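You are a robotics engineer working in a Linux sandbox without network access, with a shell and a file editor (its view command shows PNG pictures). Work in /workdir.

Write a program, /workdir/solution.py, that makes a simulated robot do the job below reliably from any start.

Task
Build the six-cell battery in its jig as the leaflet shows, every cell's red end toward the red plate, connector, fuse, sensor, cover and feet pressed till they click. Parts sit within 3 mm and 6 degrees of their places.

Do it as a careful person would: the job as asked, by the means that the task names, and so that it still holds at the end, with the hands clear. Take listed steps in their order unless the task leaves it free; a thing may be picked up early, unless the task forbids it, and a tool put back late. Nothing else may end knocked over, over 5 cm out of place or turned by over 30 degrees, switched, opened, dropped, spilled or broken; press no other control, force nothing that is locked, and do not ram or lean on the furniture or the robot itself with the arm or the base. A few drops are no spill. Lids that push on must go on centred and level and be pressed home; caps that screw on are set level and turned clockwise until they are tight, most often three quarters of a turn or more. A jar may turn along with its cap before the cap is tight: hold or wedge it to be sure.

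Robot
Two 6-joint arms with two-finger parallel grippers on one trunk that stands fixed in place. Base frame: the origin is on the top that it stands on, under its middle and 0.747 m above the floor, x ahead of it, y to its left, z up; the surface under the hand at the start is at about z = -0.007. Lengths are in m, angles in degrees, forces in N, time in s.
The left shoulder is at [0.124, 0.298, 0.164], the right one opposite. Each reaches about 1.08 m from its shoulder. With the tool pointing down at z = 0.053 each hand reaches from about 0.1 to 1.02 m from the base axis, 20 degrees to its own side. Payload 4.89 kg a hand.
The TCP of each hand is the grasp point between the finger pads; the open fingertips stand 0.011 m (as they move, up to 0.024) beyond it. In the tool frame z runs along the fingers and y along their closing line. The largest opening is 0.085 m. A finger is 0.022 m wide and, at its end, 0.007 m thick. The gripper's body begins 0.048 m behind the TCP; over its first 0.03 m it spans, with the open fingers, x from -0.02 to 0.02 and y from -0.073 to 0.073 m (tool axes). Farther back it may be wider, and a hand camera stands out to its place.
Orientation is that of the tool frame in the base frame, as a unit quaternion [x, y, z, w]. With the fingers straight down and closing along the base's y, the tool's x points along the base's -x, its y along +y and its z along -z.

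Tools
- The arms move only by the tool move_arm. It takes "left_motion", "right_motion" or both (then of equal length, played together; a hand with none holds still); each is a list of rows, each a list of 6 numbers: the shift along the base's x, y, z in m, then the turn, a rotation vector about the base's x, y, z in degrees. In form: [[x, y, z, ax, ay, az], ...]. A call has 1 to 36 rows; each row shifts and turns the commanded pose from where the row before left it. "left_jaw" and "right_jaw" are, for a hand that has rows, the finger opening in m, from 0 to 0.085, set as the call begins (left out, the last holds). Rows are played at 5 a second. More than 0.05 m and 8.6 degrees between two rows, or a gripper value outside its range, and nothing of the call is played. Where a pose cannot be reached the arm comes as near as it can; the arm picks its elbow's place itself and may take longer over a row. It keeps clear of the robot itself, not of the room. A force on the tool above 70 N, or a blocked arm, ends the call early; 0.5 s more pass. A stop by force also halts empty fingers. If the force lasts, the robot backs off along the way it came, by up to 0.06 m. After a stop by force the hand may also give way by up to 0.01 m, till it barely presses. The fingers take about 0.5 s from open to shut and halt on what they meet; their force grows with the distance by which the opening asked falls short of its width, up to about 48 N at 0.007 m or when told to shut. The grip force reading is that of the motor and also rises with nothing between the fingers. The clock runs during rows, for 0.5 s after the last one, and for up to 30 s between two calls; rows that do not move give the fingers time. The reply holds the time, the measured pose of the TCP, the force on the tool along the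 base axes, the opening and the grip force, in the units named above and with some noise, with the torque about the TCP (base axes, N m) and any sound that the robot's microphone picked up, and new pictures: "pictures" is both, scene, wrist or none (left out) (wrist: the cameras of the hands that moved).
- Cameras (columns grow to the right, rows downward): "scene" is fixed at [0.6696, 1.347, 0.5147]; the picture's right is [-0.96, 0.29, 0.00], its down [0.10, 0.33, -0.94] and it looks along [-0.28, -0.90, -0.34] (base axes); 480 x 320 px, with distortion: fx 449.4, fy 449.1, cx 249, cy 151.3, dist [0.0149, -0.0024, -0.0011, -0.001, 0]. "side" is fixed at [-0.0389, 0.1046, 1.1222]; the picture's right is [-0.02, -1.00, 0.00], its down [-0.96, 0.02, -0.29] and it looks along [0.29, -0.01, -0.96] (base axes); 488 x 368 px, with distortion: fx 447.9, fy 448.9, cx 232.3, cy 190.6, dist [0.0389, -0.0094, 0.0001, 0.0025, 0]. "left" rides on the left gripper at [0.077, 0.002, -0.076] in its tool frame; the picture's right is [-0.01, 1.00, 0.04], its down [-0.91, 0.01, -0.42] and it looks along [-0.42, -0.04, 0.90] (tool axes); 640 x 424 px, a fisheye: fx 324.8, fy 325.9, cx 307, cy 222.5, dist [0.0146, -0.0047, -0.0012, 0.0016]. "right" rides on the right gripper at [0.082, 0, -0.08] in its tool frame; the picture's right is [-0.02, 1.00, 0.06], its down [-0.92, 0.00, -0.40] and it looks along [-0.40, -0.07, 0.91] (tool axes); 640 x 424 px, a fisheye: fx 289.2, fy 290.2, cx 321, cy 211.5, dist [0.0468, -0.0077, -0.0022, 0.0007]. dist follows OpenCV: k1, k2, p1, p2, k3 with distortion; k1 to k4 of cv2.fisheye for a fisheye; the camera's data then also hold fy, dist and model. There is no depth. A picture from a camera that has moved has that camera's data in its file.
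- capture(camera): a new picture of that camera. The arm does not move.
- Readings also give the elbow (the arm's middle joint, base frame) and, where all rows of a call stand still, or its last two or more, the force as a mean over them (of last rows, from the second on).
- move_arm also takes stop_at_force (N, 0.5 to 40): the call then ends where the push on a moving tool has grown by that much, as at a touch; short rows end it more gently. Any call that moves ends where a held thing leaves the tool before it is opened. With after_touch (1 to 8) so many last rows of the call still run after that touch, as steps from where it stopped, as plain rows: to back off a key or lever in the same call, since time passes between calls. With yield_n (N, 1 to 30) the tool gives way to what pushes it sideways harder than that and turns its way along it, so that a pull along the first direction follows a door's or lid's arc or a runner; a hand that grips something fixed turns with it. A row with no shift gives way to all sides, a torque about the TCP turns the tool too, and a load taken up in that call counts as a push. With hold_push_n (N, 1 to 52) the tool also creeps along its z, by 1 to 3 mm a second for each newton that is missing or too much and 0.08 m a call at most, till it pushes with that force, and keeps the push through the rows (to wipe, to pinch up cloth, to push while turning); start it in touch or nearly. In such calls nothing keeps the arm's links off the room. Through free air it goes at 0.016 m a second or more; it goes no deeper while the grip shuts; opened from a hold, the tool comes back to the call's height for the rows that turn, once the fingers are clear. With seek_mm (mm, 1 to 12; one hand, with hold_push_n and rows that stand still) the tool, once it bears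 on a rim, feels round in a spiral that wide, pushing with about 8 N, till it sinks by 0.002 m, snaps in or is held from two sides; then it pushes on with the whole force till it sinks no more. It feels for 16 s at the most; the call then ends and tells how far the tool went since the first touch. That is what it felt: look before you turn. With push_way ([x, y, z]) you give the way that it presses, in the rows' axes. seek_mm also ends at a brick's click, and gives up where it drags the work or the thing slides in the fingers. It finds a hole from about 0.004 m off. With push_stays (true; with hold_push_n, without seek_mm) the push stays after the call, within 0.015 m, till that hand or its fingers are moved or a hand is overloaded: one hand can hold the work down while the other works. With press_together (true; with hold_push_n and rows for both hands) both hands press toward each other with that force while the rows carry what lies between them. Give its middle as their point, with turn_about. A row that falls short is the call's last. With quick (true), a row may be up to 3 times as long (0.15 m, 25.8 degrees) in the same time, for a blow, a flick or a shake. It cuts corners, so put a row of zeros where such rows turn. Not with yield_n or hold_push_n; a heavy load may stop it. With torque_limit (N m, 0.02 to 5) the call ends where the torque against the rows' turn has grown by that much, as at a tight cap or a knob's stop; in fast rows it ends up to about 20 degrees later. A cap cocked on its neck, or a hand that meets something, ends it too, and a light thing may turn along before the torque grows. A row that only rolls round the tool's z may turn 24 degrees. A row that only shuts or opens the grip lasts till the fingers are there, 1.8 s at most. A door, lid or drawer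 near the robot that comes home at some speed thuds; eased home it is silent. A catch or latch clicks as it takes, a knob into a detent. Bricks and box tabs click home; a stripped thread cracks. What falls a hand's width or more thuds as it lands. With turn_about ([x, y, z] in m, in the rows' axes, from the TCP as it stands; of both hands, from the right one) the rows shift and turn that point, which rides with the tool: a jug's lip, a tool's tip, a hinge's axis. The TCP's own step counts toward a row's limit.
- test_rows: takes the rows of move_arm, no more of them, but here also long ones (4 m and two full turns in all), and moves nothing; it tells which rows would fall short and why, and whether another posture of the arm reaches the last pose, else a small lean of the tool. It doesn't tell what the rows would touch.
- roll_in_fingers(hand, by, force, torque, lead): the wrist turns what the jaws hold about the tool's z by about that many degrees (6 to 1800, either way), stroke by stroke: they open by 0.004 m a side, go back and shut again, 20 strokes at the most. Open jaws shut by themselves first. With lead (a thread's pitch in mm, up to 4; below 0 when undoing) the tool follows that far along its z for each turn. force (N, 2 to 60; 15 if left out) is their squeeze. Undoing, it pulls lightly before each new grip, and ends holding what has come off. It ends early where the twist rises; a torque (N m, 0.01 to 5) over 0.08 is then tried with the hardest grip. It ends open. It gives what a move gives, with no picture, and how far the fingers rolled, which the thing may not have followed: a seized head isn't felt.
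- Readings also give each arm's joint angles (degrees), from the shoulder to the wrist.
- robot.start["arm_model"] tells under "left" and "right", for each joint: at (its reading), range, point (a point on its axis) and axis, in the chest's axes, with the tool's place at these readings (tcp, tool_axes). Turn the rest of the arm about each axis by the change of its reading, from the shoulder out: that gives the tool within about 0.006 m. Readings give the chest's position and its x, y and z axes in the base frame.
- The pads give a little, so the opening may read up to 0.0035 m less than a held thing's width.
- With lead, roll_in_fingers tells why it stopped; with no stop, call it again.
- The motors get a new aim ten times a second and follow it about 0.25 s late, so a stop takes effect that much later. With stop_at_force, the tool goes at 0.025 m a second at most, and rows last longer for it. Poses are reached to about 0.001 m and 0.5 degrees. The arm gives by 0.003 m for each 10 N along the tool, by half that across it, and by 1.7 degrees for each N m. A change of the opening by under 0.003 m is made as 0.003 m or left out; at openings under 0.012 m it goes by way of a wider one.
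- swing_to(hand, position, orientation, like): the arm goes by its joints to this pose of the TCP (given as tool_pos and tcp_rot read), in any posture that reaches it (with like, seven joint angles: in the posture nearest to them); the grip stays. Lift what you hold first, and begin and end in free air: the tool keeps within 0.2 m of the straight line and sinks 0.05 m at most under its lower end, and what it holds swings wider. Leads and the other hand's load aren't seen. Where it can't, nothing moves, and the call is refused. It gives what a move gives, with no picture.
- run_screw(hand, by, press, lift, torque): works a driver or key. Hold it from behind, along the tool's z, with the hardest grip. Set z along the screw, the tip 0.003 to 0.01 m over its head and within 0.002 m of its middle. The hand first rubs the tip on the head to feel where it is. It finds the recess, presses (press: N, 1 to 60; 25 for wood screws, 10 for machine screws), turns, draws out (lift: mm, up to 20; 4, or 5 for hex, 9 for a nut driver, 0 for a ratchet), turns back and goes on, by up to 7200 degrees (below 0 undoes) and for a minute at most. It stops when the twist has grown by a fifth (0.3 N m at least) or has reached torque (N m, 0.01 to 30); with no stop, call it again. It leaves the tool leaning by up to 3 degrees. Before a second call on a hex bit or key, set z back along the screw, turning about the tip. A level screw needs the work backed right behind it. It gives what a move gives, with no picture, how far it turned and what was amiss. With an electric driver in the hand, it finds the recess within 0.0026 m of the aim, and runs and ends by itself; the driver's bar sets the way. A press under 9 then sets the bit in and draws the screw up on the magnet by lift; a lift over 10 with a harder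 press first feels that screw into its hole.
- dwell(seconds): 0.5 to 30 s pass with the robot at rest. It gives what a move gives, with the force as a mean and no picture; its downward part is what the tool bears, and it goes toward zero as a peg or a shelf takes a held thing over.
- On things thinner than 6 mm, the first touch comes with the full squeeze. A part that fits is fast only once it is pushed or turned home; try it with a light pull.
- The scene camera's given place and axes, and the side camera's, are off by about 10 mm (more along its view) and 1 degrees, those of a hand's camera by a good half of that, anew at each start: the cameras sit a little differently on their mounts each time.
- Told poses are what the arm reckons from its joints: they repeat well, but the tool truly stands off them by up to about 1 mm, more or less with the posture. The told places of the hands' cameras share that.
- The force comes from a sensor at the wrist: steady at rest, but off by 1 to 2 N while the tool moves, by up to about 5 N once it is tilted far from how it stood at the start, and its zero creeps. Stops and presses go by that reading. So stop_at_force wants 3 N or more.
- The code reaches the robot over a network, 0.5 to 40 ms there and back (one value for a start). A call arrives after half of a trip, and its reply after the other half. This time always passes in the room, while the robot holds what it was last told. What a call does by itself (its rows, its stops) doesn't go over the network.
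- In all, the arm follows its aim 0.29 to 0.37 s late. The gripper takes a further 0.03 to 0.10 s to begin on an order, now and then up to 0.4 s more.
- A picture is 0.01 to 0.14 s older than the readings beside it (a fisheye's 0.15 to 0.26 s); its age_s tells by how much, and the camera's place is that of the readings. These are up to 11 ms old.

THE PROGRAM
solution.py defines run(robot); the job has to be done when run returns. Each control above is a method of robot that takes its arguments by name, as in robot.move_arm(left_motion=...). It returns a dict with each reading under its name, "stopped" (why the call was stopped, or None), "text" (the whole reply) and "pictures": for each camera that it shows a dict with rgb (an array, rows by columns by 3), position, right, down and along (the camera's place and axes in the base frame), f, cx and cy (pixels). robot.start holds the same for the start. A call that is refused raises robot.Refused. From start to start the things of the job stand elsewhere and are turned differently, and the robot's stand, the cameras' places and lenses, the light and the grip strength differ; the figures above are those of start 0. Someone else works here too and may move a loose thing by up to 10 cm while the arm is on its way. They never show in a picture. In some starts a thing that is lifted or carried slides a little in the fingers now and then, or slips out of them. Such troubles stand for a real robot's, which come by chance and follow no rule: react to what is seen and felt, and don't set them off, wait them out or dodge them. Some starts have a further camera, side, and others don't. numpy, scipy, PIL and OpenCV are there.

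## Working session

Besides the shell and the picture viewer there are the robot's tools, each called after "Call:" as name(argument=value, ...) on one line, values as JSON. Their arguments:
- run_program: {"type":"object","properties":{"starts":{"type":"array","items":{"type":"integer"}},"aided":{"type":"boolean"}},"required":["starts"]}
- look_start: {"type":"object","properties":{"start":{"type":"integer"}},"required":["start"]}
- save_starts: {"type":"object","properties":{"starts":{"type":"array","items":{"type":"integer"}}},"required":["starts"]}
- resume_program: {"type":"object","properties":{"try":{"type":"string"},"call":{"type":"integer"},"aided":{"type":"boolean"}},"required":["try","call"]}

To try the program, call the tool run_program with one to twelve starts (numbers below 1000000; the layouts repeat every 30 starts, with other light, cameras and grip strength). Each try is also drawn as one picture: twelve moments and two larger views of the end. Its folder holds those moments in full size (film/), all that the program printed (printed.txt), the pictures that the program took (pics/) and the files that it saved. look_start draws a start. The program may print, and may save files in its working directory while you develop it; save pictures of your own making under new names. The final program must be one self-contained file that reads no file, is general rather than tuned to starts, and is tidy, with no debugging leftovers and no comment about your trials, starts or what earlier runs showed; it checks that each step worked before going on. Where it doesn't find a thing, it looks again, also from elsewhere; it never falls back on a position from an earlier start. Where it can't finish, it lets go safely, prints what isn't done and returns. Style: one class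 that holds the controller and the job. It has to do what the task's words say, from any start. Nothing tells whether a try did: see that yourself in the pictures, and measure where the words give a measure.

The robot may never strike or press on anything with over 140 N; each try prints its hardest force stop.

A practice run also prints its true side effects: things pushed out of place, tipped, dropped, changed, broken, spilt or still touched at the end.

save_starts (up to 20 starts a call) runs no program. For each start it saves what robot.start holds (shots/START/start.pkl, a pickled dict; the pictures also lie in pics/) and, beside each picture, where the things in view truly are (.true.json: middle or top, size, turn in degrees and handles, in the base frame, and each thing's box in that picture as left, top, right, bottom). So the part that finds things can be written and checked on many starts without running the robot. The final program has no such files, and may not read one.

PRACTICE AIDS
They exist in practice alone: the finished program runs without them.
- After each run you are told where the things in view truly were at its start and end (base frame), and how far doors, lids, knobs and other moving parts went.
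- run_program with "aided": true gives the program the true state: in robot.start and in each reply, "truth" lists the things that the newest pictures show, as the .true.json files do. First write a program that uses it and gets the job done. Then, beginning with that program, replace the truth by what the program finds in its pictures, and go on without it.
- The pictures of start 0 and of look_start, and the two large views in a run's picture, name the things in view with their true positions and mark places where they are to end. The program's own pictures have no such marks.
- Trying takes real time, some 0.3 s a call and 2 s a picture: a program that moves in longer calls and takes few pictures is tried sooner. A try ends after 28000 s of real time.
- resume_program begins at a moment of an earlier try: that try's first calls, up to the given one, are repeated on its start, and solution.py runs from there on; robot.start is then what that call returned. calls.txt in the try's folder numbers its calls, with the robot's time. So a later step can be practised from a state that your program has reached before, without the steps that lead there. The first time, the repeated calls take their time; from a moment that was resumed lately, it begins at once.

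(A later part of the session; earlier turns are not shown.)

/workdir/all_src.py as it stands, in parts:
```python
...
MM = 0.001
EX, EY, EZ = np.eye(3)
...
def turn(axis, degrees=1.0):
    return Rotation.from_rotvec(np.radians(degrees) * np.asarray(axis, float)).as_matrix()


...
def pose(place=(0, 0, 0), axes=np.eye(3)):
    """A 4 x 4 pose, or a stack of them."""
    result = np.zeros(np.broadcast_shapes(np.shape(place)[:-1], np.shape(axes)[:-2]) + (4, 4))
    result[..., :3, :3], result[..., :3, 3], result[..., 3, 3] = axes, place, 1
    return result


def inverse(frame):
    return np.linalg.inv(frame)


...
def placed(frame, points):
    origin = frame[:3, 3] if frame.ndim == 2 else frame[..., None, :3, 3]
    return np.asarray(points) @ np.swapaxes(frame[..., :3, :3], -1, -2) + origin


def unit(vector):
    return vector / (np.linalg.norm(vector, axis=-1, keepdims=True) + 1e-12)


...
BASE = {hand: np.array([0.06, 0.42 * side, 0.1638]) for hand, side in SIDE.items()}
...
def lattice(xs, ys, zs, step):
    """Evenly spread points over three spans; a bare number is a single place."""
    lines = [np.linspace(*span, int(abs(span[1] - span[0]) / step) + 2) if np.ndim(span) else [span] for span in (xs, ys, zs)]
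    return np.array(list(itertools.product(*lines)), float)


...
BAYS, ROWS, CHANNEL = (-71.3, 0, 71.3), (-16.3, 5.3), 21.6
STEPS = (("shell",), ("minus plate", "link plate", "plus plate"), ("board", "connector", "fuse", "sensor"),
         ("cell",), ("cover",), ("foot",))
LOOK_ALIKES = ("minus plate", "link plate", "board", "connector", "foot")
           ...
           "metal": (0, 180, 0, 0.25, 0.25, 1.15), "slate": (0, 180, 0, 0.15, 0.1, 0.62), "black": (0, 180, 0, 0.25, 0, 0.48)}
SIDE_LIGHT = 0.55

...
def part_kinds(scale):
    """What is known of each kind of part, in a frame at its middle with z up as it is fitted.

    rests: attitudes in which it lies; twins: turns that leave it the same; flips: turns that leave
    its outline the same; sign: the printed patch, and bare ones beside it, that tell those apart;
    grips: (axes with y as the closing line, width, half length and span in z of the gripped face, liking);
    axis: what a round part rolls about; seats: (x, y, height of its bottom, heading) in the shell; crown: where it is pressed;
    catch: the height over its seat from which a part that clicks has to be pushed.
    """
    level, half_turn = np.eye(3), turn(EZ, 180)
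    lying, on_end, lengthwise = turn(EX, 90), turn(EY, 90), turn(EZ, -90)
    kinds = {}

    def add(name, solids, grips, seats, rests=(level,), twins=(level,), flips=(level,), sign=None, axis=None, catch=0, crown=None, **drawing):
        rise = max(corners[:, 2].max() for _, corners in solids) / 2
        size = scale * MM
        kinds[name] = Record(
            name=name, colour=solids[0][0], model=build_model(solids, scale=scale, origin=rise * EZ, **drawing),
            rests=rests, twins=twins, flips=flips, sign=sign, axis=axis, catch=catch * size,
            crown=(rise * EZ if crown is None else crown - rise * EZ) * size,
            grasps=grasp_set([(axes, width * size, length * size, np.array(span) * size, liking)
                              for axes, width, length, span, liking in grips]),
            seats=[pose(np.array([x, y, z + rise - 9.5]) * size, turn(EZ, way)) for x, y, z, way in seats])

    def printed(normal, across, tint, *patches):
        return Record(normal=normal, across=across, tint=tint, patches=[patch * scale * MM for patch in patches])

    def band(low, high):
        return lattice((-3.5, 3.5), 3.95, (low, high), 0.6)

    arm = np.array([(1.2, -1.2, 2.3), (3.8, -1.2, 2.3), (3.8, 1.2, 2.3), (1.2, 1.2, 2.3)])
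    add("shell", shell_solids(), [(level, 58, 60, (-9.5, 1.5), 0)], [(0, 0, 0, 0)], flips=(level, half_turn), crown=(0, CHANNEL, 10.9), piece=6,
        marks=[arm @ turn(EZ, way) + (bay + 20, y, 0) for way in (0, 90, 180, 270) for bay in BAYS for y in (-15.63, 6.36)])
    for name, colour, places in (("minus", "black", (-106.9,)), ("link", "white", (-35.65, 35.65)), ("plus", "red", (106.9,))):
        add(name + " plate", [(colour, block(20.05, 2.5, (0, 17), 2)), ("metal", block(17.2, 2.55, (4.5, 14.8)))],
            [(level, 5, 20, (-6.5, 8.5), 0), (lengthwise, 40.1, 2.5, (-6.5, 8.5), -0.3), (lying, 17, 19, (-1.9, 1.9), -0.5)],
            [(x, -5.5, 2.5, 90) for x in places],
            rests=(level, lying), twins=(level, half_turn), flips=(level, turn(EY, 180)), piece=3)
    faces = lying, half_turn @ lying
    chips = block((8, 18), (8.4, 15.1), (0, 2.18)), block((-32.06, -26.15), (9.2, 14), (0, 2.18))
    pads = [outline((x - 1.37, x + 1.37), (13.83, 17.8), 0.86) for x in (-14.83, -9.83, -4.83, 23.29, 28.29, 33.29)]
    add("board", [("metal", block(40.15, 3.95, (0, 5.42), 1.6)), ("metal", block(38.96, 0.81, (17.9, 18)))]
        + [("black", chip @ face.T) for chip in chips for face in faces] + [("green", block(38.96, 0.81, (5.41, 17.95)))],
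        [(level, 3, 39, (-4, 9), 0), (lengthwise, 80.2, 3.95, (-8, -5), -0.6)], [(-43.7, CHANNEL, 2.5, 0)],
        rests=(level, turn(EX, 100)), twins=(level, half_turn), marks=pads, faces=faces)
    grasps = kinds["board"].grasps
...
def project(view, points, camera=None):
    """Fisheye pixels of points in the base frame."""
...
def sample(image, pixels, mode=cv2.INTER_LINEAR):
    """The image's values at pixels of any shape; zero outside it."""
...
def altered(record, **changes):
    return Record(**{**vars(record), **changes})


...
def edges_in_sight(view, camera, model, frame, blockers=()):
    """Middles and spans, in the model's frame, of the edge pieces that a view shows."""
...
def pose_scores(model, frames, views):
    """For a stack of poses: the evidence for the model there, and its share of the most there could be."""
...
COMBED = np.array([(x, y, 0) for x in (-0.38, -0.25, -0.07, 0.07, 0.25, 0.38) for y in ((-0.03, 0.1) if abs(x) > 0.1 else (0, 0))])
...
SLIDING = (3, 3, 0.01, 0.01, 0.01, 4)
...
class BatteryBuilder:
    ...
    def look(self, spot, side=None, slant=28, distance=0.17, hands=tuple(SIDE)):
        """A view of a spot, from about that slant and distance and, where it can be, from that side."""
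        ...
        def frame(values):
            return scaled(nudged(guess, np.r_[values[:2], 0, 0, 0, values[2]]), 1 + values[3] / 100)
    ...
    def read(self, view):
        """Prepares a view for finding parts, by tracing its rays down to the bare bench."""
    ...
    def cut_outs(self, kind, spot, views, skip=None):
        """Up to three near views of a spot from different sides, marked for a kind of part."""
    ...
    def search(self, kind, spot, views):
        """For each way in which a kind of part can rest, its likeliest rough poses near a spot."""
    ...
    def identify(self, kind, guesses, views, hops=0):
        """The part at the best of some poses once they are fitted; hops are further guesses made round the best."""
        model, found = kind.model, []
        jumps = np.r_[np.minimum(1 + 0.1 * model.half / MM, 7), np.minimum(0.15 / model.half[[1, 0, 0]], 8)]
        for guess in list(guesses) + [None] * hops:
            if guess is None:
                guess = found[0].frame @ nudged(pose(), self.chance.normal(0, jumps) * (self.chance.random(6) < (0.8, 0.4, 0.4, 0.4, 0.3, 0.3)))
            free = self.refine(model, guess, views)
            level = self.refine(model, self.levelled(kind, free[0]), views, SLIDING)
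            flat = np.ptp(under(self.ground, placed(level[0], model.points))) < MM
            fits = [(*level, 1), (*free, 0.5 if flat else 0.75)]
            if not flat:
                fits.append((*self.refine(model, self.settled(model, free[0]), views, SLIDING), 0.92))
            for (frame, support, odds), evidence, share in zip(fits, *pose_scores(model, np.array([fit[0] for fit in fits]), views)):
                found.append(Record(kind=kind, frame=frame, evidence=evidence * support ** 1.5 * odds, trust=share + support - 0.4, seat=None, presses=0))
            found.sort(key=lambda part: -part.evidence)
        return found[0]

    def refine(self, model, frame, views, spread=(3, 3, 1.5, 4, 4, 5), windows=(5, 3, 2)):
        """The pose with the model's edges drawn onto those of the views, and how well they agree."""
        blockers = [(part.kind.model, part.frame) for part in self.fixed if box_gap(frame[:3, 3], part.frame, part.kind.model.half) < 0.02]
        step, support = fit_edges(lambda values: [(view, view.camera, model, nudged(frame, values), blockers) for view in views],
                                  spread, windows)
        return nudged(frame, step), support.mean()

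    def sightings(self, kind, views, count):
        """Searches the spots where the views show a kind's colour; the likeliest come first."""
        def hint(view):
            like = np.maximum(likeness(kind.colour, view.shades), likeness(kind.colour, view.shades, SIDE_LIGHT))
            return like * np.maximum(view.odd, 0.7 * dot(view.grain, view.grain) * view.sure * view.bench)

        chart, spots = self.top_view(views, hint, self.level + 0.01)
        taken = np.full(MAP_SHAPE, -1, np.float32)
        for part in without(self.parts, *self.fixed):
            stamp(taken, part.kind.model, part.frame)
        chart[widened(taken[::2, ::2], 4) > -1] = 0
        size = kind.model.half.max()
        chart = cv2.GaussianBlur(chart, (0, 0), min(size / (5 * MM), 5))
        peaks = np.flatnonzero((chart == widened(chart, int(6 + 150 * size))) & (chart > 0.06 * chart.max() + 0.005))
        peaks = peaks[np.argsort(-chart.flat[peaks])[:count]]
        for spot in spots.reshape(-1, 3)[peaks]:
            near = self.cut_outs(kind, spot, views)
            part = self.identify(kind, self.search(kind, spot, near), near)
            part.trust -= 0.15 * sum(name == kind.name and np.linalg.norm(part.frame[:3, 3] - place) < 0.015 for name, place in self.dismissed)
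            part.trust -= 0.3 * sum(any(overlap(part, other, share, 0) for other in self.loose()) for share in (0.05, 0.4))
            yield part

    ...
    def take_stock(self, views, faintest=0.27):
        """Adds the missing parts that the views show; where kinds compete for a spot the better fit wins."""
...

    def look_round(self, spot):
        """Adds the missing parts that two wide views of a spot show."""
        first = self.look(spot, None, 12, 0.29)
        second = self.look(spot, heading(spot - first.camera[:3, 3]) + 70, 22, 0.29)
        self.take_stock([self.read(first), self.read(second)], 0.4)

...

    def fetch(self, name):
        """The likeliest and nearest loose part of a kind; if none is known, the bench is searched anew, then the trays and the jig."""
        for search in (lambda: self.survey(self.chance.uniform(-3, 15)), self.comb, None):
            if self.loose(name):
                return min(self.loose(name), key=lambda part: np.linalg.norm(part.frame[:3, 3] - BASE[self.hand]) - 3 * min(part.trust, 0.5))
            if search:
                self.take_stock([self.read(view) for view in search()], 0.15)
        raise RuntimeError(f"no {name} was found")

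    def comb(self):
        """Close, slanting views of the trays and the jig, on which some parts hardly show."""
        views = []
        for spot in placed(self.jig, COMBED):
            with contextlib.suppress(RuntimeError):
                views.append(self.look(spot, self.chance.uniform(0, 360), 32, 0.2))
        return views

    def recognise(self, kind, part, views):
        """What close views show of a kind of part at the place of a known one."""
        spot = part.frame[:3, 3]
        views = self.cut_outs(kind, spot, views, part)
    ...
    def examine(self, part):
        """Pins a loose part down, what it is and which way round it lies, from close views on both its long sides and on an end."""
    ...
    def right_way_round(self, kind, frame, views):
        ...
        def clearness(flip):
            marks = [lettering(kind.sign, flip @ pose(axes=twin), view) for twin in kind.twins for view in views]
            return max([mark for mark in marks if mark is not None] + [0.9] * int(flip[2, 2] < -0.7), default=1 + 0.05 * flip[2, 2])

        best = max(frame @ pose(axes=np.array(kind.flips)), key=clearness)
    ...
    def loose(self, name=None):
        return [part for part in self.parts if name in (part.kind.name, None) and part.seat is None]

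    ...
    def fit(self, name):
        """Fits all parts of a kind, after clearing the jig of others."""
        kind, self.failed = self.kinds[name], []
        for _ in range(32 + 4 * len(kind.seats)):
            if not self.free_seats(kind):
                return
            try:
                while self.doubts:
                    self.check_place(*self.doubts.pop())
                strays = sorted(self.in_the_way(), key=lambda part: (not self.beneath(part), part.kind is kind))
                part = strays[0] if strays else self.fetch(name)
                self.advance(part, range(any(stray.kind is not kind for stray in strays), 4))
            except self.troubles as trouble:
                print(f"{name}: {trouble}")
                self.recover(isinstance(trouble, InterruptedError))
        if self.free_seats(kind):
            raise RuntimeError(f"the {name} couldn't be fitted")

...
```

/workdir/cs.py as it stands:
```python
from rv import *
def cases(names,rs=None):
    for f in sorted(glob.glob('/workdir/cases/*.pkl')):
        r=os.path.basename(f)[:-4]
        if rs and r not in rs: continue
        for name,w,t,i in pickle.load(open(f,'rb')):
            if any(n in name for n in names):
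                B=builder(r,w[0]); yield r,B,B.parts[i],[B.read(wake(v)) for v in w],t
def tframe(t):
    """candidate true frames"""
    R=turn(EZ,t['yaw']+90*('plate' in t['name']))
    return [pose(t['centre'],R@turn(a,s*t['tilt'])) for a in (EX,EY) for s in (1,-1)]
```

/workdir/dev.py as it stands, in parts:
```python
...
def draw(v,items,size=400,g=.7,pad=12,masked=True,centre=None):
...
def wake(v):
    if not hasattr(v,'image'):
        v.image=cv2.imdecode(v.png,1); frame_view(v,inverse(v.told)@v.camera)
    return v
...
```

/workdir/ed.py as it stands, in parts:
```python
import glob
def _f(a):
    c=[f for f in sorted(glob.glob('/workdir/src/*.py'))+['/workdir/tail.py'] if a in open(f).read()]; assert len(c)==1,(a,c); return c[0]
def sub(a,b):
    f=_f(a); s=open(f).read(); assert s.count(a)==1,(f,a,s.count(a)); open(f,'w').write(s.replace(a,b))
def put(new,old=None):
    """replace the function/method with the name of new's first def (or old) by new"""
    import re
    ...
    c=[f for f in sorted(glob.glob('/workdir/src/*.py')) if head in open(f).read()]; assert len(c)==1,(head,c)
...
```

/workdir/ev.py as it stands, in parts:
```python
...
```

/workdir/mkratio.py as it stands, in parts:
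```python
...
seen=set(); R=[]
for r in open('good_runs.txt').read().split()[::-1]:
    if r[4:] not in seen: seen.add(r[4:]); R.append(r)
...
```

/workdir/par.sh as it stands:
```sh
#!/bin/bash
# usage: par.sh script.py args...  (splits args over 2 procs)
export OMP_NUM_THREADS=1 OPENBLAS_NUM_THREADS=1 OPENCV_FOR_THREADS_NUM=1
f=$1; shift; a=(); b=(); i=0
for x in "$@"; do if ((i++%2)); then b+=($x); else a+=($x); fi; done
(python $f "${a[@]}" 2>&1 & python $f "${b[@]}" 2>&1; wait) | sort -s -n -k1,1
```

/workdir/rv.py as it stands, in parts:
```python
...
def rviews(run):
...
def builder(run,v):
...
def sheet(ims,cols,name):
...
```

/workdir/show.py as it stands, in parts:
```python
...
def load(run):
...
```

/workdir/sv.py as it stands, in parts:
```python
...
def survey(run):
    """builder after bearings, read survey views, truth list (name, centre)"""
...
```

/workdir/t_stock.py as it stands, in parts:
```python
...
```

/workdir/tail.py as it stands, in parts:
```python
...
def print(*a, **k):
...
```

```bash
cd /workdir && cat > t_fp.py <<'E'
from rv import *
r='026_start119'; V=rviews(r); ims=[]
for i,v in enumerate(V[:-3]):
    if v.tag=='look_round' and V[i+1].tag=='look_round' and V[i+2].tag=='examine' and v.n>280 and len(ims)<40:
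        B=builder(r,V[i+2]); p=B.loose('minus plate')[0]; B=builder(r,V[i+1]); W=[]
        for w in V[i:i+2]: wake(w); W.append(B.read(w))
        near=B.cut_outs(p.kind,p.frame[:3,3],W); sup=B.refine(p.kind.model,p.frame,near,SLIDING,())[1]
        print(len(ims)//2,(p.frame[:3,3]*1000).round(),'trust %.2f ev %.0f sup %.2f share %.2f'%(p.trust,p.evidence,sup,pose_scores(p.kind.model,p.frame[None],near)[1][0]),[(round(np.linalg.norm(w.camera[:3,3]-p.frame[:3,3]),2).item(),len(edges_in_sight(w,w.camera,p.kind.model,p.frame)[0])) for w in near])
        for w in (near*2)[:2]:
            a=draw(altered(w,image=np.uint8(w.image*(1-.5*(w.clear==0)[...,None]*np.array([0,1,1])))),[(p.kind.model,p.frame)],150,pad=10); cv2.putText(a,str(len(ims)//2),(2,12),0,.45,(0,255,255)); ims.append(a)
sheet(ims,8,'x')
E
python t_fp.py
```

```text
0 [357. 166.  -1.] trust 0.58 ev 41 sup 0.77 share 0.21 [(0.63, 31)]
1 [401. 406.   9.] trust 0.50 ev 119 sup 0.74 share 0.16 [(0.39, 92)]
2 [269. 145.  25.] trust 0.43 ev 22 sup 0.66 share 0.17 [(0.46, 8)]
3 [240. -51.  24.] trust 0.80 ev 154 sup 0.89 share 0.32 [(0.42, 93)]
4 [457. 196.  11.] trust 0.58 ev 117 sup 0.62 share 0.06 [(0.51, 5)]
5 [293.  80.  18.] trust 0.51 ev 64 sup 0.65 share 0.26 [(0.34, 83), (0.4, 92)]
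6 [ -52. -122.    3.] trust 0.62 ev 124 sup 0.71 share 0.30 [(0.58, 73)]
7 [347.  20.   8.] trust 0.86 ev 116 sup 0.78 share 0.48 [(0.56, 72)]
8 [ 200. -278.    7.] trust 0.55 ev 74 sup 0.69 share 0.25 [(0.44, 67)]
9 [ 163. -451.    4.] trust 0.60 ev 73 sup 0.40 share 0.14 [(0.34, 89), (0.3, 48)]
10 [244. 128.  21.] trust 0.86 ev 174 sup 0.94 share 0.32 [(0.49, 91)]
11 [ -41. -148.   -3.] trust 0.59 ev 97 sup 0.72 share 0.26 [(0.59, 41)]
12 [319. -71.  10.] trust 0.61 ev 118 sup 0.67 share 0.33 [(0.5, 19)]
13 [232. -24.  19.] trust 0.69 ev 120 sup 0.83 share 0.26 [(0.48, 81)]
14 [246.  72.  23.] trust 0.64 ev 48 sup 0.82 share 0.22 [(0.37, 83)]
15 [495. 183.  17.] trust 0.76 ev 183 sup 0.00 share 0.00 [(0.41, 0)]
16 [ 413. -153.    6.] trust 0.85 ev 207 sup 0.70 share 0.53 [(0.48, 87)]
17 [287. 119.  17.] trust 0.77 ev 103 sup 0.86 share 0.30 [(0.42, 80)]
18 [ -49. -130.    3.] trust 0.52 ev 139 sup 0.76 share 0.31 [(0.58, 76)]
19 [174. -68.   5.] trust 0.56 ev 48 sup 0.75 share 0.21 [(0.4, 93)]
```

View /workdir/v/x.png

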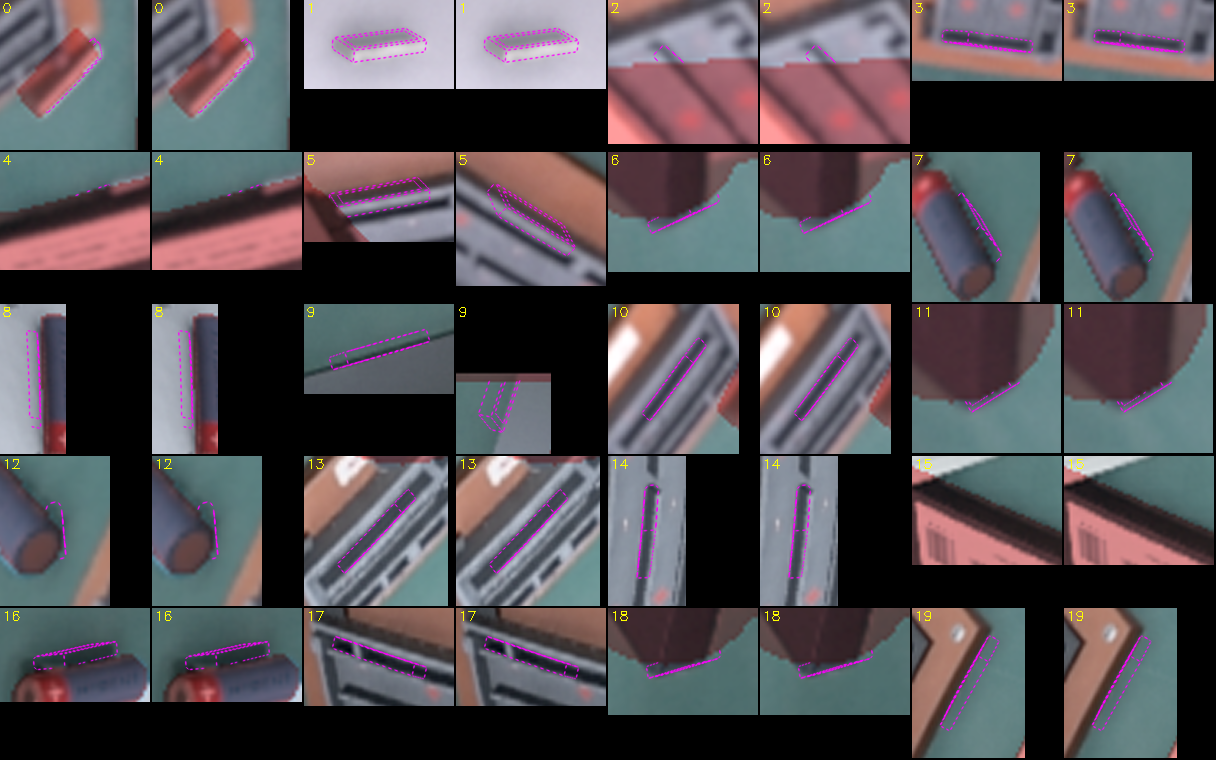

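```bash
cd /workdir && cat mkcases.py t_ex.py | head -50; (python mkcases.py 020 021 & python mkcases.py 023 024; wait) 2>&1 | tail -3 | cut -c1-300
```

```text
"""cases/<run>.pkl : list of (name, state, views(png), truth, part index) for examine; DS starts get a pseudo run dir"""
from ev import *
import t_find
for r in runs(*sys.argv[1:]) if sys.argv[1]!='DS' else []:
    out=[]; seen=set()
    for r,name,w,i in events(['examine'],[''],[r]):
        p=w[0].state['parts'][i]; c=[t for t in (tnear(v,name,p.frame[:3,3]) for v in w[::-1]) if t and np.linalg.norm(t['centre']-p.frame[:3,3])<.02]
        t=c[0] if c else None
        key=(name,tuple(np.round(np.array(t['centre'])/.004)),t['tilt']//30) if t else (name,tuple(np.round(p.frame[:2,3]/.02)))
        if len(w)>1 and key not in seen: seen.add(key); out.append((name,w,t,i))
    pickle.dump(out,open('cases/%s.pkl'%r,'wb')); print(r,len(out))
if sys.argv[1]=='DS':
  for s in DS:
    B,w,vs,T=t_find.setup(s); B.take_stock(w); d='runs/000_start%d'%s; os.makedirs(d,exist_ok=True); big=('ground','paint','fussy','surface','rays')
    open(d+'/big.bin','wb').write(zlib.compress(pickle.dumps({k:getattr(B,k) for k in big}),1)); open(d+'/log.txt','w')
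    st={k:v for k,v in vars(B).items() if k not in big+('robot','reply','kinds','jig_shape')}; st['parts']=[altered(p,kind=p.kind.name) for p in B.parts]
    G={}; out=[]
    for k,v in enumerate(vs):
        if isinstance(v.tag,tuple): v.n=k; v.state=st; G.setdefault(v.tag,[]).append(v)
    for tag,g in G.items():
        name=t_find.short(tag[0]); c=[(np.linalg.norm(p.frame[:3,3]-tag[1]),i) for i,p in enumerate(B.parts) if p.kind.name==name]
        if len(g)>1 and c and min(c)[0]<.02:
            t=tnear(g[0],name,np.array(tag[1])); out.append((name,g,t if t and np.linalg.norm(np.subtract(t['centre'],tag[1]))<.02 else None,min(c)[1]))
    pickle.dump(out,open('cases/000_start%d.pkl'%s,'wb')); print(s,len(out),flush=True)
"""t_ex.py half names... ; prints cases where examine is off"""
from cs import *
half=int(sys.argv[1]); names=os.environ.get('N','').split(',')
rs=[os.path.basename(f)[:-4] for f in sorted(glob.glob('cases/%s*.pkl'%os.environ.get('R','')))][half::2]; res={}; n=0; t0=time.time(); sh={}
for r,B,p,w,t in cases(names,rs):
    it=iter(w[:3] if len(w)>2 else [w[0],altered(w[0],clear=0*w[0].clear),w[1]]); B.look=lambda *a:next(it); B.read=lambda v:v; B.find_again=lambda *a:0; n+=1; name=p.kind.name
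    if p.seat is not None: continue
    try: B.examine(p)
    except RuntimeError as e: print(r,w[0].n,name,'LOST',t and t['tilt']); continue
    res[r,w[0].n]=p.frame
    if w[0].n==179: continue
    if t:
        d=(p.frame[:3,3]-t['centre'])*1000; tilt=np.degrees(np.arccos(np.clip(p.frame[2,2],-1,1))); yaw=wrapped(heading(p.frame[:3,0])-t['yaw']-90*('plate' in name))
        bad=np.linalg.norm(d)>2.2 or name!='cell' and abs(tilt-t['tilt'])>7 or name!='foot' and abs(p.frame[2,0])<.7 and min(abs(yaw),999 if name in('cell','shell','cover') else 180-abs(yaw))>6
        if bad: print(r,w[0].n,name,'d',d.round(1),'tilt %.0f true %d yaw %.0f'%(tilt,t['tilt'],yaw),'up',p.frame[2,:3].round(1))
pickle.dump(res,open('cases/res%d.bin'%half,'wb')); print(999,n,'cases %.0fs'%(time.time()-t0))
024_start78 24
024_start80 22
024_start82 23
```

```bash
cd /workdir && cat cs.py; cat > mkinlay.py <<'E'
"""rectified faces of true plates in close views and survey views"""
from cs import *
from sv import survey
half=int(sys.argv[1]); out=[]
def faces(B,k,F,near):
    o=[]
    for v in near:
        eye=placed(inverse(F),v.camera[:3,3]); X,Z=np.meshgrid(np.arange(-22,22.1,.5),np.arange(-10.5,10.6,.5))
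        P=project(v,placed(F,np.dstack([X,0*X+2.5*np.sign(eye[1]),Z])*MM*B.scale))
        o.append((unit(eye),np.linalg.norm(eye),sample(v.image,P),sample(v.clear,P)))
    return o
rs=[os.path.basename(f)[:-4] for f in sorted(glob.glob('cases/0[12]*.pkl'))][half::2]
for r,B,p,w,t in cases(['minus','link'],rs):
    if not t or p.seat is not None: continue
    f=B.recognise(p.kind,p,w)
    if np.linalg.norm(f.frame[:3,3]-t['centre'])<.004: out.append(('close',r,w[0].n,p.kind.name,f.trust,faces(B,p.kind,f.frame,B.cut_outs(p.kind,f.frame[:3,3],w,p))))
seen=set(); R=[]
for r in open('good_runs.txt').read().split()[::-1]:
    if r[4:] not in seen: seen.add(r[4:]); R.append(r)
for r in R[half::2]:
    B,W,T=survey(r); TT={(t['name'],tuple(t['centre'])):t for v in W for t in v.truth if t['name'] in('minus plate','link plate')}
    B.parts=[p for p in B.parts if p.kind.name not in LOOK_ALIKES]
    for t in TT.values():
        k=B.kinds[t['name']]; c=np.array(t['centre']); near=B.cut_outs(k,c,W); p=B.identify(k,B.search(k,c,near),near)
        if np.linalg.norm(p.frame[:3,3]-c)<.005: out.append(('survey',r,0,k.name,p.trust,faces(B,k,p.frame,near)))
pickle.dump(out,open('cases/inlay%d.bin'%half,'wb'))
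E
timeout 570 ./par.sh mkinlay.py 0 1; cat > t_inlay.py <<'E'
import pickle,numpy as np
np.set_printoptions(precision=2,suppress=True)
D=sum((pickle.load(open('cases/inlay%d.bin'%i,'rb')) for i in (0,1)),[])
X,Z=np.meshgrid(np.arange(-22,22.1,.5),np.arange(-10.5,10.6,.5))
rim=(abs(X)<16)&((Z==7.5)|(Z==-5))|(abs(X)==18.5)&(Z>-3)&(Z<6); inl=(abs(X)<15)&((Z==4)|(Z==-1.5))
for typ in('close','survey'):
  for name in('minus plate','link plate'):
    o=[]
    for d in D:
        if d[0]!=typ or d[3]!=name: continue
        num=den=0
        for e,dist,im,cl in d[5]:
            L=np.log(im.mean(-1)+10); w=e[1]**2*(cl[rim|inl].min()>0)
            num+=w*(L[rim].mean()-L[inl].mean()); den+=w
        o.append((num/(den+.1),d[1],d[2],round(float(d[4]),2),round(float(den),2)))
    o.sort(reverse='minus' in name); print(typ,name,len(o),np.percentile([x[0] for x in o],[0,5,25,50,75,95,100]),[(round(float(x[0]),2),)+x[1:] for x in o[:3]])
E
python t_inlay.py
```

```text
from rv import *
def cases(names,rs=None):
    for f in sorted(glob.glob('/workdir/cases/*.pkl')):
        r=os.path.basename(f)[:-4]
        if rs and r not in rs: continue
        for name,w,t,i in pickle.load(open(f,'rb')):
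            if any(n in name for n in names):
                B=builder(r,w[0]); yield r,B,B.parts[i],[B.read(wake(v)) for v in w],t
def tframe(t):
    """candidate true frames"""
    R=turn(EZ,t['yaw']+90*('plate' in t['name']))
    return [pose(t['centre'],R@turn(a,s*t['tilt'])) for a in (EX,EY) for s in (1,-1)]
close minus plate 68 [-1.   -0.94 -0.78 -0.62 -0.45 -0.35  0.  ] [(0.0, '016_start48', 342, 0.64, 0.0), (-0.32, '015_start44', 220, 0.5, 0.48), (-0.33, '023_start77', 233, 0.66, 0.62)]
close link plate 144 [-0.03  0.05  0.14  0.24  0.33  0.37  0.43] [(-0.03, '021_start73', 301, 0.67, 2.09), (-0.01, '023_start76', 187, 0.73, 0.76), (0.01, '024_start80', 194, 0.58, 0.59)]
survey minus plate 40 [-0.91 -0.74 -0.52 -0.36 -0.23 -0.05 -0.01] [(-0.01, '021_start67', 0, 0.84, 0.07), (-0.03, '017_start50', 0, 0.72, 0.06), (-0.05, '024_start80', 0, 0.95, 0.08)]
survey link plate 80 [-0.    0.04  0.1   0.15  0.23  0.31  0.35] [(-0.0, '024_start119', 0, 0.33, 0.01), (0.01, '024_start103', 0, 0.47, 0.02), (0.03, '016_start48', 0, 0.8, 2.41)]
```

```bash
cd /workdir && sed -i 's/L=np.log(im.mean(-1)+10); w=e\[1\]\*\*2\*/L=np.log(im+25).mean(-1); w=(abs(e[1])>.25)*/; s/o.append((num\/(den+.1)/den and o.append((num\/den/' t_inlay.py && python t_inlay.py
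```

```text
close minus plate 67 [-0.82 -0.76 -0.65 -0.54 -0.43 -0.29 -0.24] [(-0.24, '019_start52', 456, 0.43, 2.0), (-0.26, '017_start52', 269, 0.45, 2.0), (-0.27, '015_start44', 220, 0.5, 2.0)]
close link plate 144 [-0.03  0.06  0.13  0.23  0.32  0.36  0.44] [(-0.03, '021_start73', 301, 0.67, 3.0), (-0.02, '023_start76', 187, 0.73, 2.0), (0.03, '024_start80', 194, 0.58, 2.0)]
survey minus plate 37 [-0.85 -0.63 -0.51 -0.35 -0.25 -0.13 -0.05] [(-0.05, '019_start52', 0, 0.12, 2.0), (-0.12, '024_start82', 0, 0.06, 2.0), (-0.14, '016_start32', 0, 0.63, 2.0)]
survey link plate 75 [0.02 0.08 0.14 0.19 0.26 0.34 0.39] [(0.02, '016_start48', 0, 0.8, 3.0), (0.06, '019_start57', 0, 0.68, 2.0), (0.06, '021_start72', 0, 0.56, 1.0)]
```

```bash
cd /workdir && python - <<'E'
from ed import *
put('''
def lettering(sign, frames, views):
    """How much a printed patch stands out from the bare ones beside it, for each pose and view that bring it into sight."""
    shifts = np.outer(np.arange(-1, 1.1, 0.5) * MM, sign.across)[:, None]
    marks = []
    for frame, view in itertools.product(frames, views):
        points = placed(frame, sign.patches[0])
        if unit(view.camera[:3, 3] - points[0]) @ frame[:3, :3] @ sign.normal > 0.25 and sample(view.clear, project(view, points)).min() > 0:
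            ink, *bare = (np.log(sample(view.image, project(view, placed(frame, patch + shifts))) + 25).mean(1) @ sign.tint
                          for patch in sign.patches)
            marks.append(np.min(ink - bare, 0).max())
    return marks
''')
sub('''            marks = [lettering(kind.sign, flip @ pose(axes=twin), view) for twin in kind.twins for view in views]
            return max([mark for mark in marks if mark is not None] + [0.9] * int(flip[2, 2] < -0.7), default=1 + 0.05 * flip[2, 2])
''','''            marks = lettering(kind.sign, flip @ pose(axes=kind.twins), views)
            return max(marks + [0.9] * int(flip[2, 2] < -0.7), default=1 + 0.05 * flip[2, 2])
''')
sub('''            found.sort(key=lambda part: -part.evidence)
        return found[0]
''','''            found.sort(key=lambda part: -part.evidence)
        rims = lettering(kind.rim, found[0].frame @ pose(axes=kind.twins), views) if kind.rim else []
        if rims and (np.mean(rims) < DARK_RIM) != (kind.colour == "black"):
            return altered(found[0], evidence=found[0].evidence / 2, trust=found[0].trust / 2)
        return found[0]
''')
sub("SIDE_LIGHT = 0.55","SIDE_LIGHT, DARK_RIM = 0.55, -0.11")
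sub("flips=(level,), sign=None, axis=None, catch=0, crown=None, **drawing):","flips=(level,),\n            sign=None, rim=None, axis=None, catch=0, crown=None, **drawing):")
sub("flips=flips, sign=sign, axis=axis","flips=flips, sign=sign, rim=rim, axis=axis")
sub('''that tell those apart;
''','''that tell those apart;
    rim: a plate's rim and its metal inlay, whose contrast tells the black plate from the white ones;
''')
sub('''    for name, colour, places in (("minus"''','''    rim = printed(EY, 0 * EZ, np.full(3, 1 / 3), np.vstack([lattice((-18.5, 18.5), 2.5, z, 1) for z in (7.4, -5)]),
                  np.vstack([lattice((-15, 15), 2.5, z, 1) for z in (4, -1.5)]))
    for name, colour, places in (("minus"''')
sub("flips=(level, turn(EY, 180)), piece=3)","flips=(level, turn(EY, 180)), rim=None if name == \"plus\" else rim, piece=3)")
sub('''            part.trust -= 0.15 * sum(name''','''            part.trust -= 1.2 * np.linalg.norm(near[0].camera[:3, 3] - spot) * (len(near) == 1)
            part.trust -= 0.15 * sum(name''')
put('''
    def fetch(self, name):
        """The likeliest and nearest loose part of a kind; while none is known, the ways of searching take turns."""
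        for _ in range(3):
            if not self.loose(name):
                next(self.searches)()
        if not self.loose(name):
            raise RuntimeError(f"no {name} was found")
        return min(self.loose(name), key=lambda part: np.linalg.norm(part.frame[:3, 3] - BASE[self.hand]) - 3 * min(part.trust, 0.5))

    def review(self):
        """Looks closely at the parts for which a missing one may have been mistaken."""
        for part in [part for name in LOOK_ALIKES for part in self.loose(name)]:
            with contextlib.suppress(RuntimeError):
                if any(map(self.missing, LOOK_ALIKES)):
                    self.examine(part)

    def search_bench(self):
        self.take_stock([self.read(view) for view in self.survey(self.chance.uniform(-3, 15))], 0.15)
''')
put('''
    def comb(self):
        """Searches the trays and the jig, on which some parts hardly show, with close and slanting views."""
        views = []
        for spot in placed(self.jig, COMBED):
            with contextlib.suppress(RuntimeError):
                views.append(self.read(self.look(spot, self.chance.uniform(0, 360), 32, 0.2)))
        self.take_stock(views, 0.15)
''')
sub('''        kind, self.failed = self.kinds[name], []
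''','''        kind, self.failed = self.kinds[name], []
        self.searches = itertools.cycle((self.search_bench, self.review, self.comb))
''')
E
sed -i 's/^rim=.*inl=/rim=(abs(X)<=18.5)\&((Z==7.5)|(Z==-5)); inl=/' t_inlay.py; python t_inlay.py | cut -c1-100
(R='02[0-4]' ./par.sh t_stock.py 0 1 > /tmp/stock.txt; ./par.sh t_stock.py 0 1 >> /tmp/stock.txt) ; grep -v "FALSE \[\] MISS \[\] low \[\]" /tmp/stock.txt | cut -c1-220
```

```text
close minus plate 67 [-0.81 -0.74 -0.63 -0.5  -0.36 -0.25 -0.21] [(-0.21, '023_start77', 233, 0.66, 
close link plate 144 [-0.04  0.04  0.14  0.23  0.33  0.39  0.48] [(-0.04, '021_start73', 301, 0.67, 
survey minus plate 37 [-0.85 -0.6  -0.43 -0.31 -0.21 -0.12 -0.07] [(-0.07, '019_start52', 0, 0.12, 1
survey link plate 75 [0.02 0.08 0.15 0.21 0.29 0.38 0.42] [(0.02, '016_start48', 0, 0.8, 3.0), (0.06
Still running in the background as job /tmp/bash_jobs.1000/73de95c927b8 (pid 14295).
```

```bash
cd /workdir && ls /tmp/bash_jobs.1000/73de95c927b8; cat /tmp/bash_jobs.1000/73de95c927b8/rc; wc -l /tmp/stock.txt; grep -v "FALSE \[\] MISS \[\] low \[\]" /tmp/stock.txt | cut -c1-260 | tail -40; cat tail.py; cat mk.sh; cat par.sh
```

```text
pid
stderr
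stdout
waiter
22 /tmp/stock.txt
020_start63 FALSE [('foot', array([ 271., -447.]), 0.66)] MISS [] low []
021_start73 FALSE [] MISS [] low [('board', 0.34)]
021_start70 FALSE [] MISS [] low [('minus', 0.28)]
021_start67 FALSE [('foot', array([ 282., -397.]), 0.59)] MISS [] low []
023_start77 FALSE [] MISS [] low [('board', 0.4)]
024_start82 FALSE [] MISS ['minus plate'] low []
024_start119 FALSE [('foot', array([436., -37.]), 0.71), ('foot', array([435.,  32.]), 0.67)] MISS [] low [('link ', 0.34), ('board', 0.39)]


# ---- development tail
import pickle, time, traceback, sys, glob
np.set_printoptions(precision=1, suppress=True, linewidth=200)
_LOG = open('log.txt', 'w'); _T0 = time.time(); _S = Record(n=0, t=0.0, views=0, truth={}, B=None)
import re
def L(*a): print('%d %.0fs' % (_S.n, _S.t), re.sub(r'\.(?=[ \]])', '', re.sub(r'\s+', ' ', ' '.join(map(str, a)))).replace('[ ', '[').replace(' ]', ']'), file=_LOG, flush=True)
_print = print
def print(*a, **k):
    if 'file' in k: return _print(*a, **k)
    L('!!', *a); _print(*a)
class Spy:
    def __init__(s, r): s.r = r; s.start = r.start; s.Refused = r.Refused
    def __getattr__(s, name):
        def call(*a, **k):
            r = getattr(s.r, name)(*a, **k); _S.n += 1; _S.t = r.get('time', _S.t)
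            if r.get('truth') and r.get('pictures'): _S.truth = r['truth']
            if name == 'test_rows':
                if 'fall short' in r['text']: L('  test', r['text'][:260])
            else:
                h = 'left' if 'left_motion' in k else 'right'
                why = str(r['stopped'] or '').replace('the force on the tool changed by as much as was asked', 'TOUCH').split('; the commanded')[0].split('hand): ')[-1]
                extra = {x: r[x] for x in r if not x.startswith(('left', 'right', 'chest', 'stop')) and x not in ('text', 'time', 'pictures', 'truth', 'head pan, tilt') and r[x]}
                if extra or why not in ('', 'TOUCH') or 'hold_push_n' in k or (h + '_jaw' in k and not np.any(k[h + '_motion'])) or np.linalg.norm(r[h + '_contact_force']) > 8:
                    L('    ', h[0], ' '.join('%s %g' % (x[-6:], round(v, 4)) for x, v in k.items() if isinstance(v, (int, float))), np.array(r[h + '_tool_pos']) * 1000, 'F', np.array(r[h + '_contact_force']).round(), 'open %.1f/%.0f' % (r[h + '_opening'] * 1000, r[h + '_grasp_force']), why, extra or '')
            return r
        return call
def _true(name, frame):
    c = [t for t in _S.truth if name in t['name']]
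    if not c: return ''
    t = min(c, key=lambda t: np.linalg.norm(frame[:3, 3] - t['centre']))
    return 'est-true %s yaw %.0f tilt %s' % ((frame[:3, 3] - t['centre']) * 1000, wrapped(heading(frame[:3, 0]) - t['yaw']), t['tilt'])
def _d(a, b): return np.r_[(b - a)[:3, 3] * 1000, turn_between(a, b)]
def _wrap(name):
    def deco(f):
        old = getattr(BatteryBuilder, name); setattr(BatteryBuilder, name, lambda B, *a, **k: f(B, lambda: old(B, *a, **k), *a)); return f
    return deco
def _state(B):
    d = {k: v for k, v in vars(B).items() if k not in ('robot', 'reply', 'troubles', 'get_bearings') + _BIG}
    d['parts'] = [altered(p, kind=p.kind.name, views=[]) for p in B.parts]
    if B.load: d['load'] = altered(B.load, part=[p is B.load.part for p in B.parts].index(True))
    return d
_BIG = ('ground', 'paint', 'fussy', 'surface', 'rays', 'fixtures', 'kinds', 'jig_shape', 'footing', 'rim', 'bare', 'fixed')
@_wrap('picture')
def _(B, f, *a):
    v = f(); _S.views += 1; fr = sys._getframe(); names = []
    while fr: names.append(fr.f_code.co_name); fr = fr.f_back
    tag = [n for n in names if hasattr(BatteryBuilder, n) and n not in ('picture', 'look')][0]
    w = altered(v, png=cv2.imencode('.png', v.image.astype(np.uint8))[1], tag=tag, n=_S.n, truth=_S.truth, state=_state(B)); del w.image, w.lit, w.clear
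    with open('views.bin', 'ab') as o: pickle.dump(w, o)
    return v
@_wrap('get_bearings')
def _(B, f):
    f(); import zlib; open('big.bin', 'wb').write(zlib.compress(pickle.dumps({k: getattr(B, k) for k in _BIG[:6]}), 1))
    L('scale %.4f level %.1f' % (B.scale, B.level * 1000), 'jig', B.jig[:3, 3] * 1000, '%.1f' % heading(B.jig[:3, 0]), 'offset', B.offset['left'] * 1000)
@_wrap('map_bench')
def _(B, f, st):
    f(); G = inverse(B.jig) @ st; L('leaflet', G[:2, 3] * 1000, '%.1f %.3f' % (heading(G[:3, 0]), np.linalg.norm(G[:3, 0])))
@_wrap('take_stock')
def _(B, f, *a):
    n = len(B.parts); f(); L('stock', '; '.join('%s %s %.2f' % (p.kind.name[:5], (p.frame[:2, 3] * 1000).astype(int), p.trust) for p in B.parts[n:]), 'MISSING', [k for k in B.kinds if B.missing(k)])
@_wrap('advance')
def _(B, f, part, *a):
    pickle.dump(_state(B), open('state_%d.pkl' % _S.n, 'wb')); L('==', part.kind.name, part.frame[:3, 3] * 1000, 'wall %.0f' % (time.time() - _T0)); return f()
@_wrap('examine')
def _(B, f, part, *a):
    f(); L('  examined up', part.frame[2, :3], _true(part.kind.name, part.frame))
@_wrap('confirm')
def _(B, f, part, *a):
    o = part.frame; f(); L('  confirmed', _d(o, part.frame), _true(part.kind.name, part.frame))
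@_wrap('pick')
def _(B, f, p):
    L('  plan', p.hand, 'seat', p.seat, 'w %.0f/%.0f' % (p.width * 1000, p.opening * 1000), 'tilt %.0f>%.0f' % tuple(np.degrees(np.arccos(-min(1, max(-1, (x @ p.grasp)[2, 2])))) for x in (p.part.frame, p.goal)), 'tip', placed(p.grasp, tip_reach(p.width) * EZ) * 1000, p.goal[:3, 3] * 1000); return f()
@_wrap('sight_load')
def _(B, f, v, *a):
    o = B.load.held; r = f(); L('  load', _d(o, B.load.held), 'sup', r and round(r, 2), _true(B.load.part.kind.name, v.tool @ B.load.held)); return r
@_wrap('sight_jig')
def _(B, f, *a):
    r = f(); s = B.fitted('shell'); L('  jig', _d(B.jig, r @ B.jig), 'shell', _d(B.jig, s[0].frame)[[0, 1, 5]] if s else ''); return r
@_wrap('lower')
def _(B, f, goal, *a):
    r = f(); L('  lower', r if r is None else '%.1f' % (r * 1000), 'err', _d(goal, B.tool(B.hand))[:3]); return r
def run(robot):
    B = _S.B = BatteryBuilder(Spy(robot))
    if RESUME:
        import zlib, shutil
        d = glob.glob('/workdir/runs/%s*' % RESUME[0])[0]; _S.n = RESUME[1]; shutil.copy(d + '/big.bin', '.')
        vars(B).update(pickle.load(open(d + '/state_%d.pkl' % RESUME[1], 'rb'))); vars(B).update(pickle.loads(zlib.decompress(open(d + '/big.bin', 'rb').read())))
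        B.kinds, B.jig_shape = part_kinds(B.scale), jig_model(B.scale)
        for p in B.parts: p.kind = B.kinds[p.kind]
        B.bare = B.ground; B.map_battery()
        B.get_bearings = lambda: None
    try: (globals().get('probe') or BatteryBuilder.build)(B)
    except Exception as e: L('EXC', repr(e), [(f.name, f.lineno) for f in traceback.extract_tb(e.__traceback__) if f.name not in ('_', '<lambda>')]); _print('EXC', repr(e))
    try: B.draw_up(); B.find_leaflet()
    except Exception as e: L('no leaflet', repr(e))
    T = robot.capture(camera='scene').get('truth') or []; T = T + [t for t in _S.truth if all(np.linalg.norm(np.subtract(t['centre'], u['centre'])) > .003 for u in T)]
    sh = [t for t in T if 'shell' in t['name']]
    if sh and hasattr(B, 'kinds'):
        F = pose(sh[0]['centre'], turn(EZ, sh[0]['yaw'])); out = ['shell %s' % _d(shifted(B.jig, B.kinds['shell'].model.half[2] * EZ), F)[[0, 1, 2, 5]]]
        for n, k in list(B.kinds.items())[1:]:
            for t in [t for t in T if n in t['name']]:
                p = placed(inverse(F), t['centre']); d = min((p - s[:3, 3] for s in k.seats), key=np.linalg.norm)
                out.append('%s %s y%.0f t%s' % (n[:5], d * 1000, wrapped(t['yaw'] - sh[0]['yaw']), t['tilt']))
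        L('FINAL', '; '.join(out))
    L('done wall %.0f cpu %.0f' % (time.time() - _T0, time.process_time()))
#!/bin/bash
# mk.sh [try call [probe.py]] : dev solution (src + tail); mk.sh final : plain
cd /workdir
if [ "$1" = final ]; then cat src/*.py > solution.py; else
R=None; [ -n "$1" ] && [ "$1" != - ] && R="('$1', $2)"
(cat src/*.py; echo "RESUME = $R"; cat tail.py $3) > solution.py; fi
python -m py_compile solution.py && wc -l solution.py
#!/bin/bash
# usage: par.sh script.py args...  (splits args over 2 procs)
export OMP_NUM_THREADS=1 OPENBLAS_NUM_THREADS=1 OPENCV_FOR_THREADS_NUM=1
f=$1; shift; a=(); b=(); i=0
for x in "$@"; do if ((i++%2)); then b+=($x); else a+=($x); fi; done
(python $f "${a[@]}" 2>&1 & python $f "${b[@]}" 2>&1; wait) | sort -s -n -k1,1cat: /tmp/bash_jobs.1000/73de95c927b8/rc: No such file or directory
```

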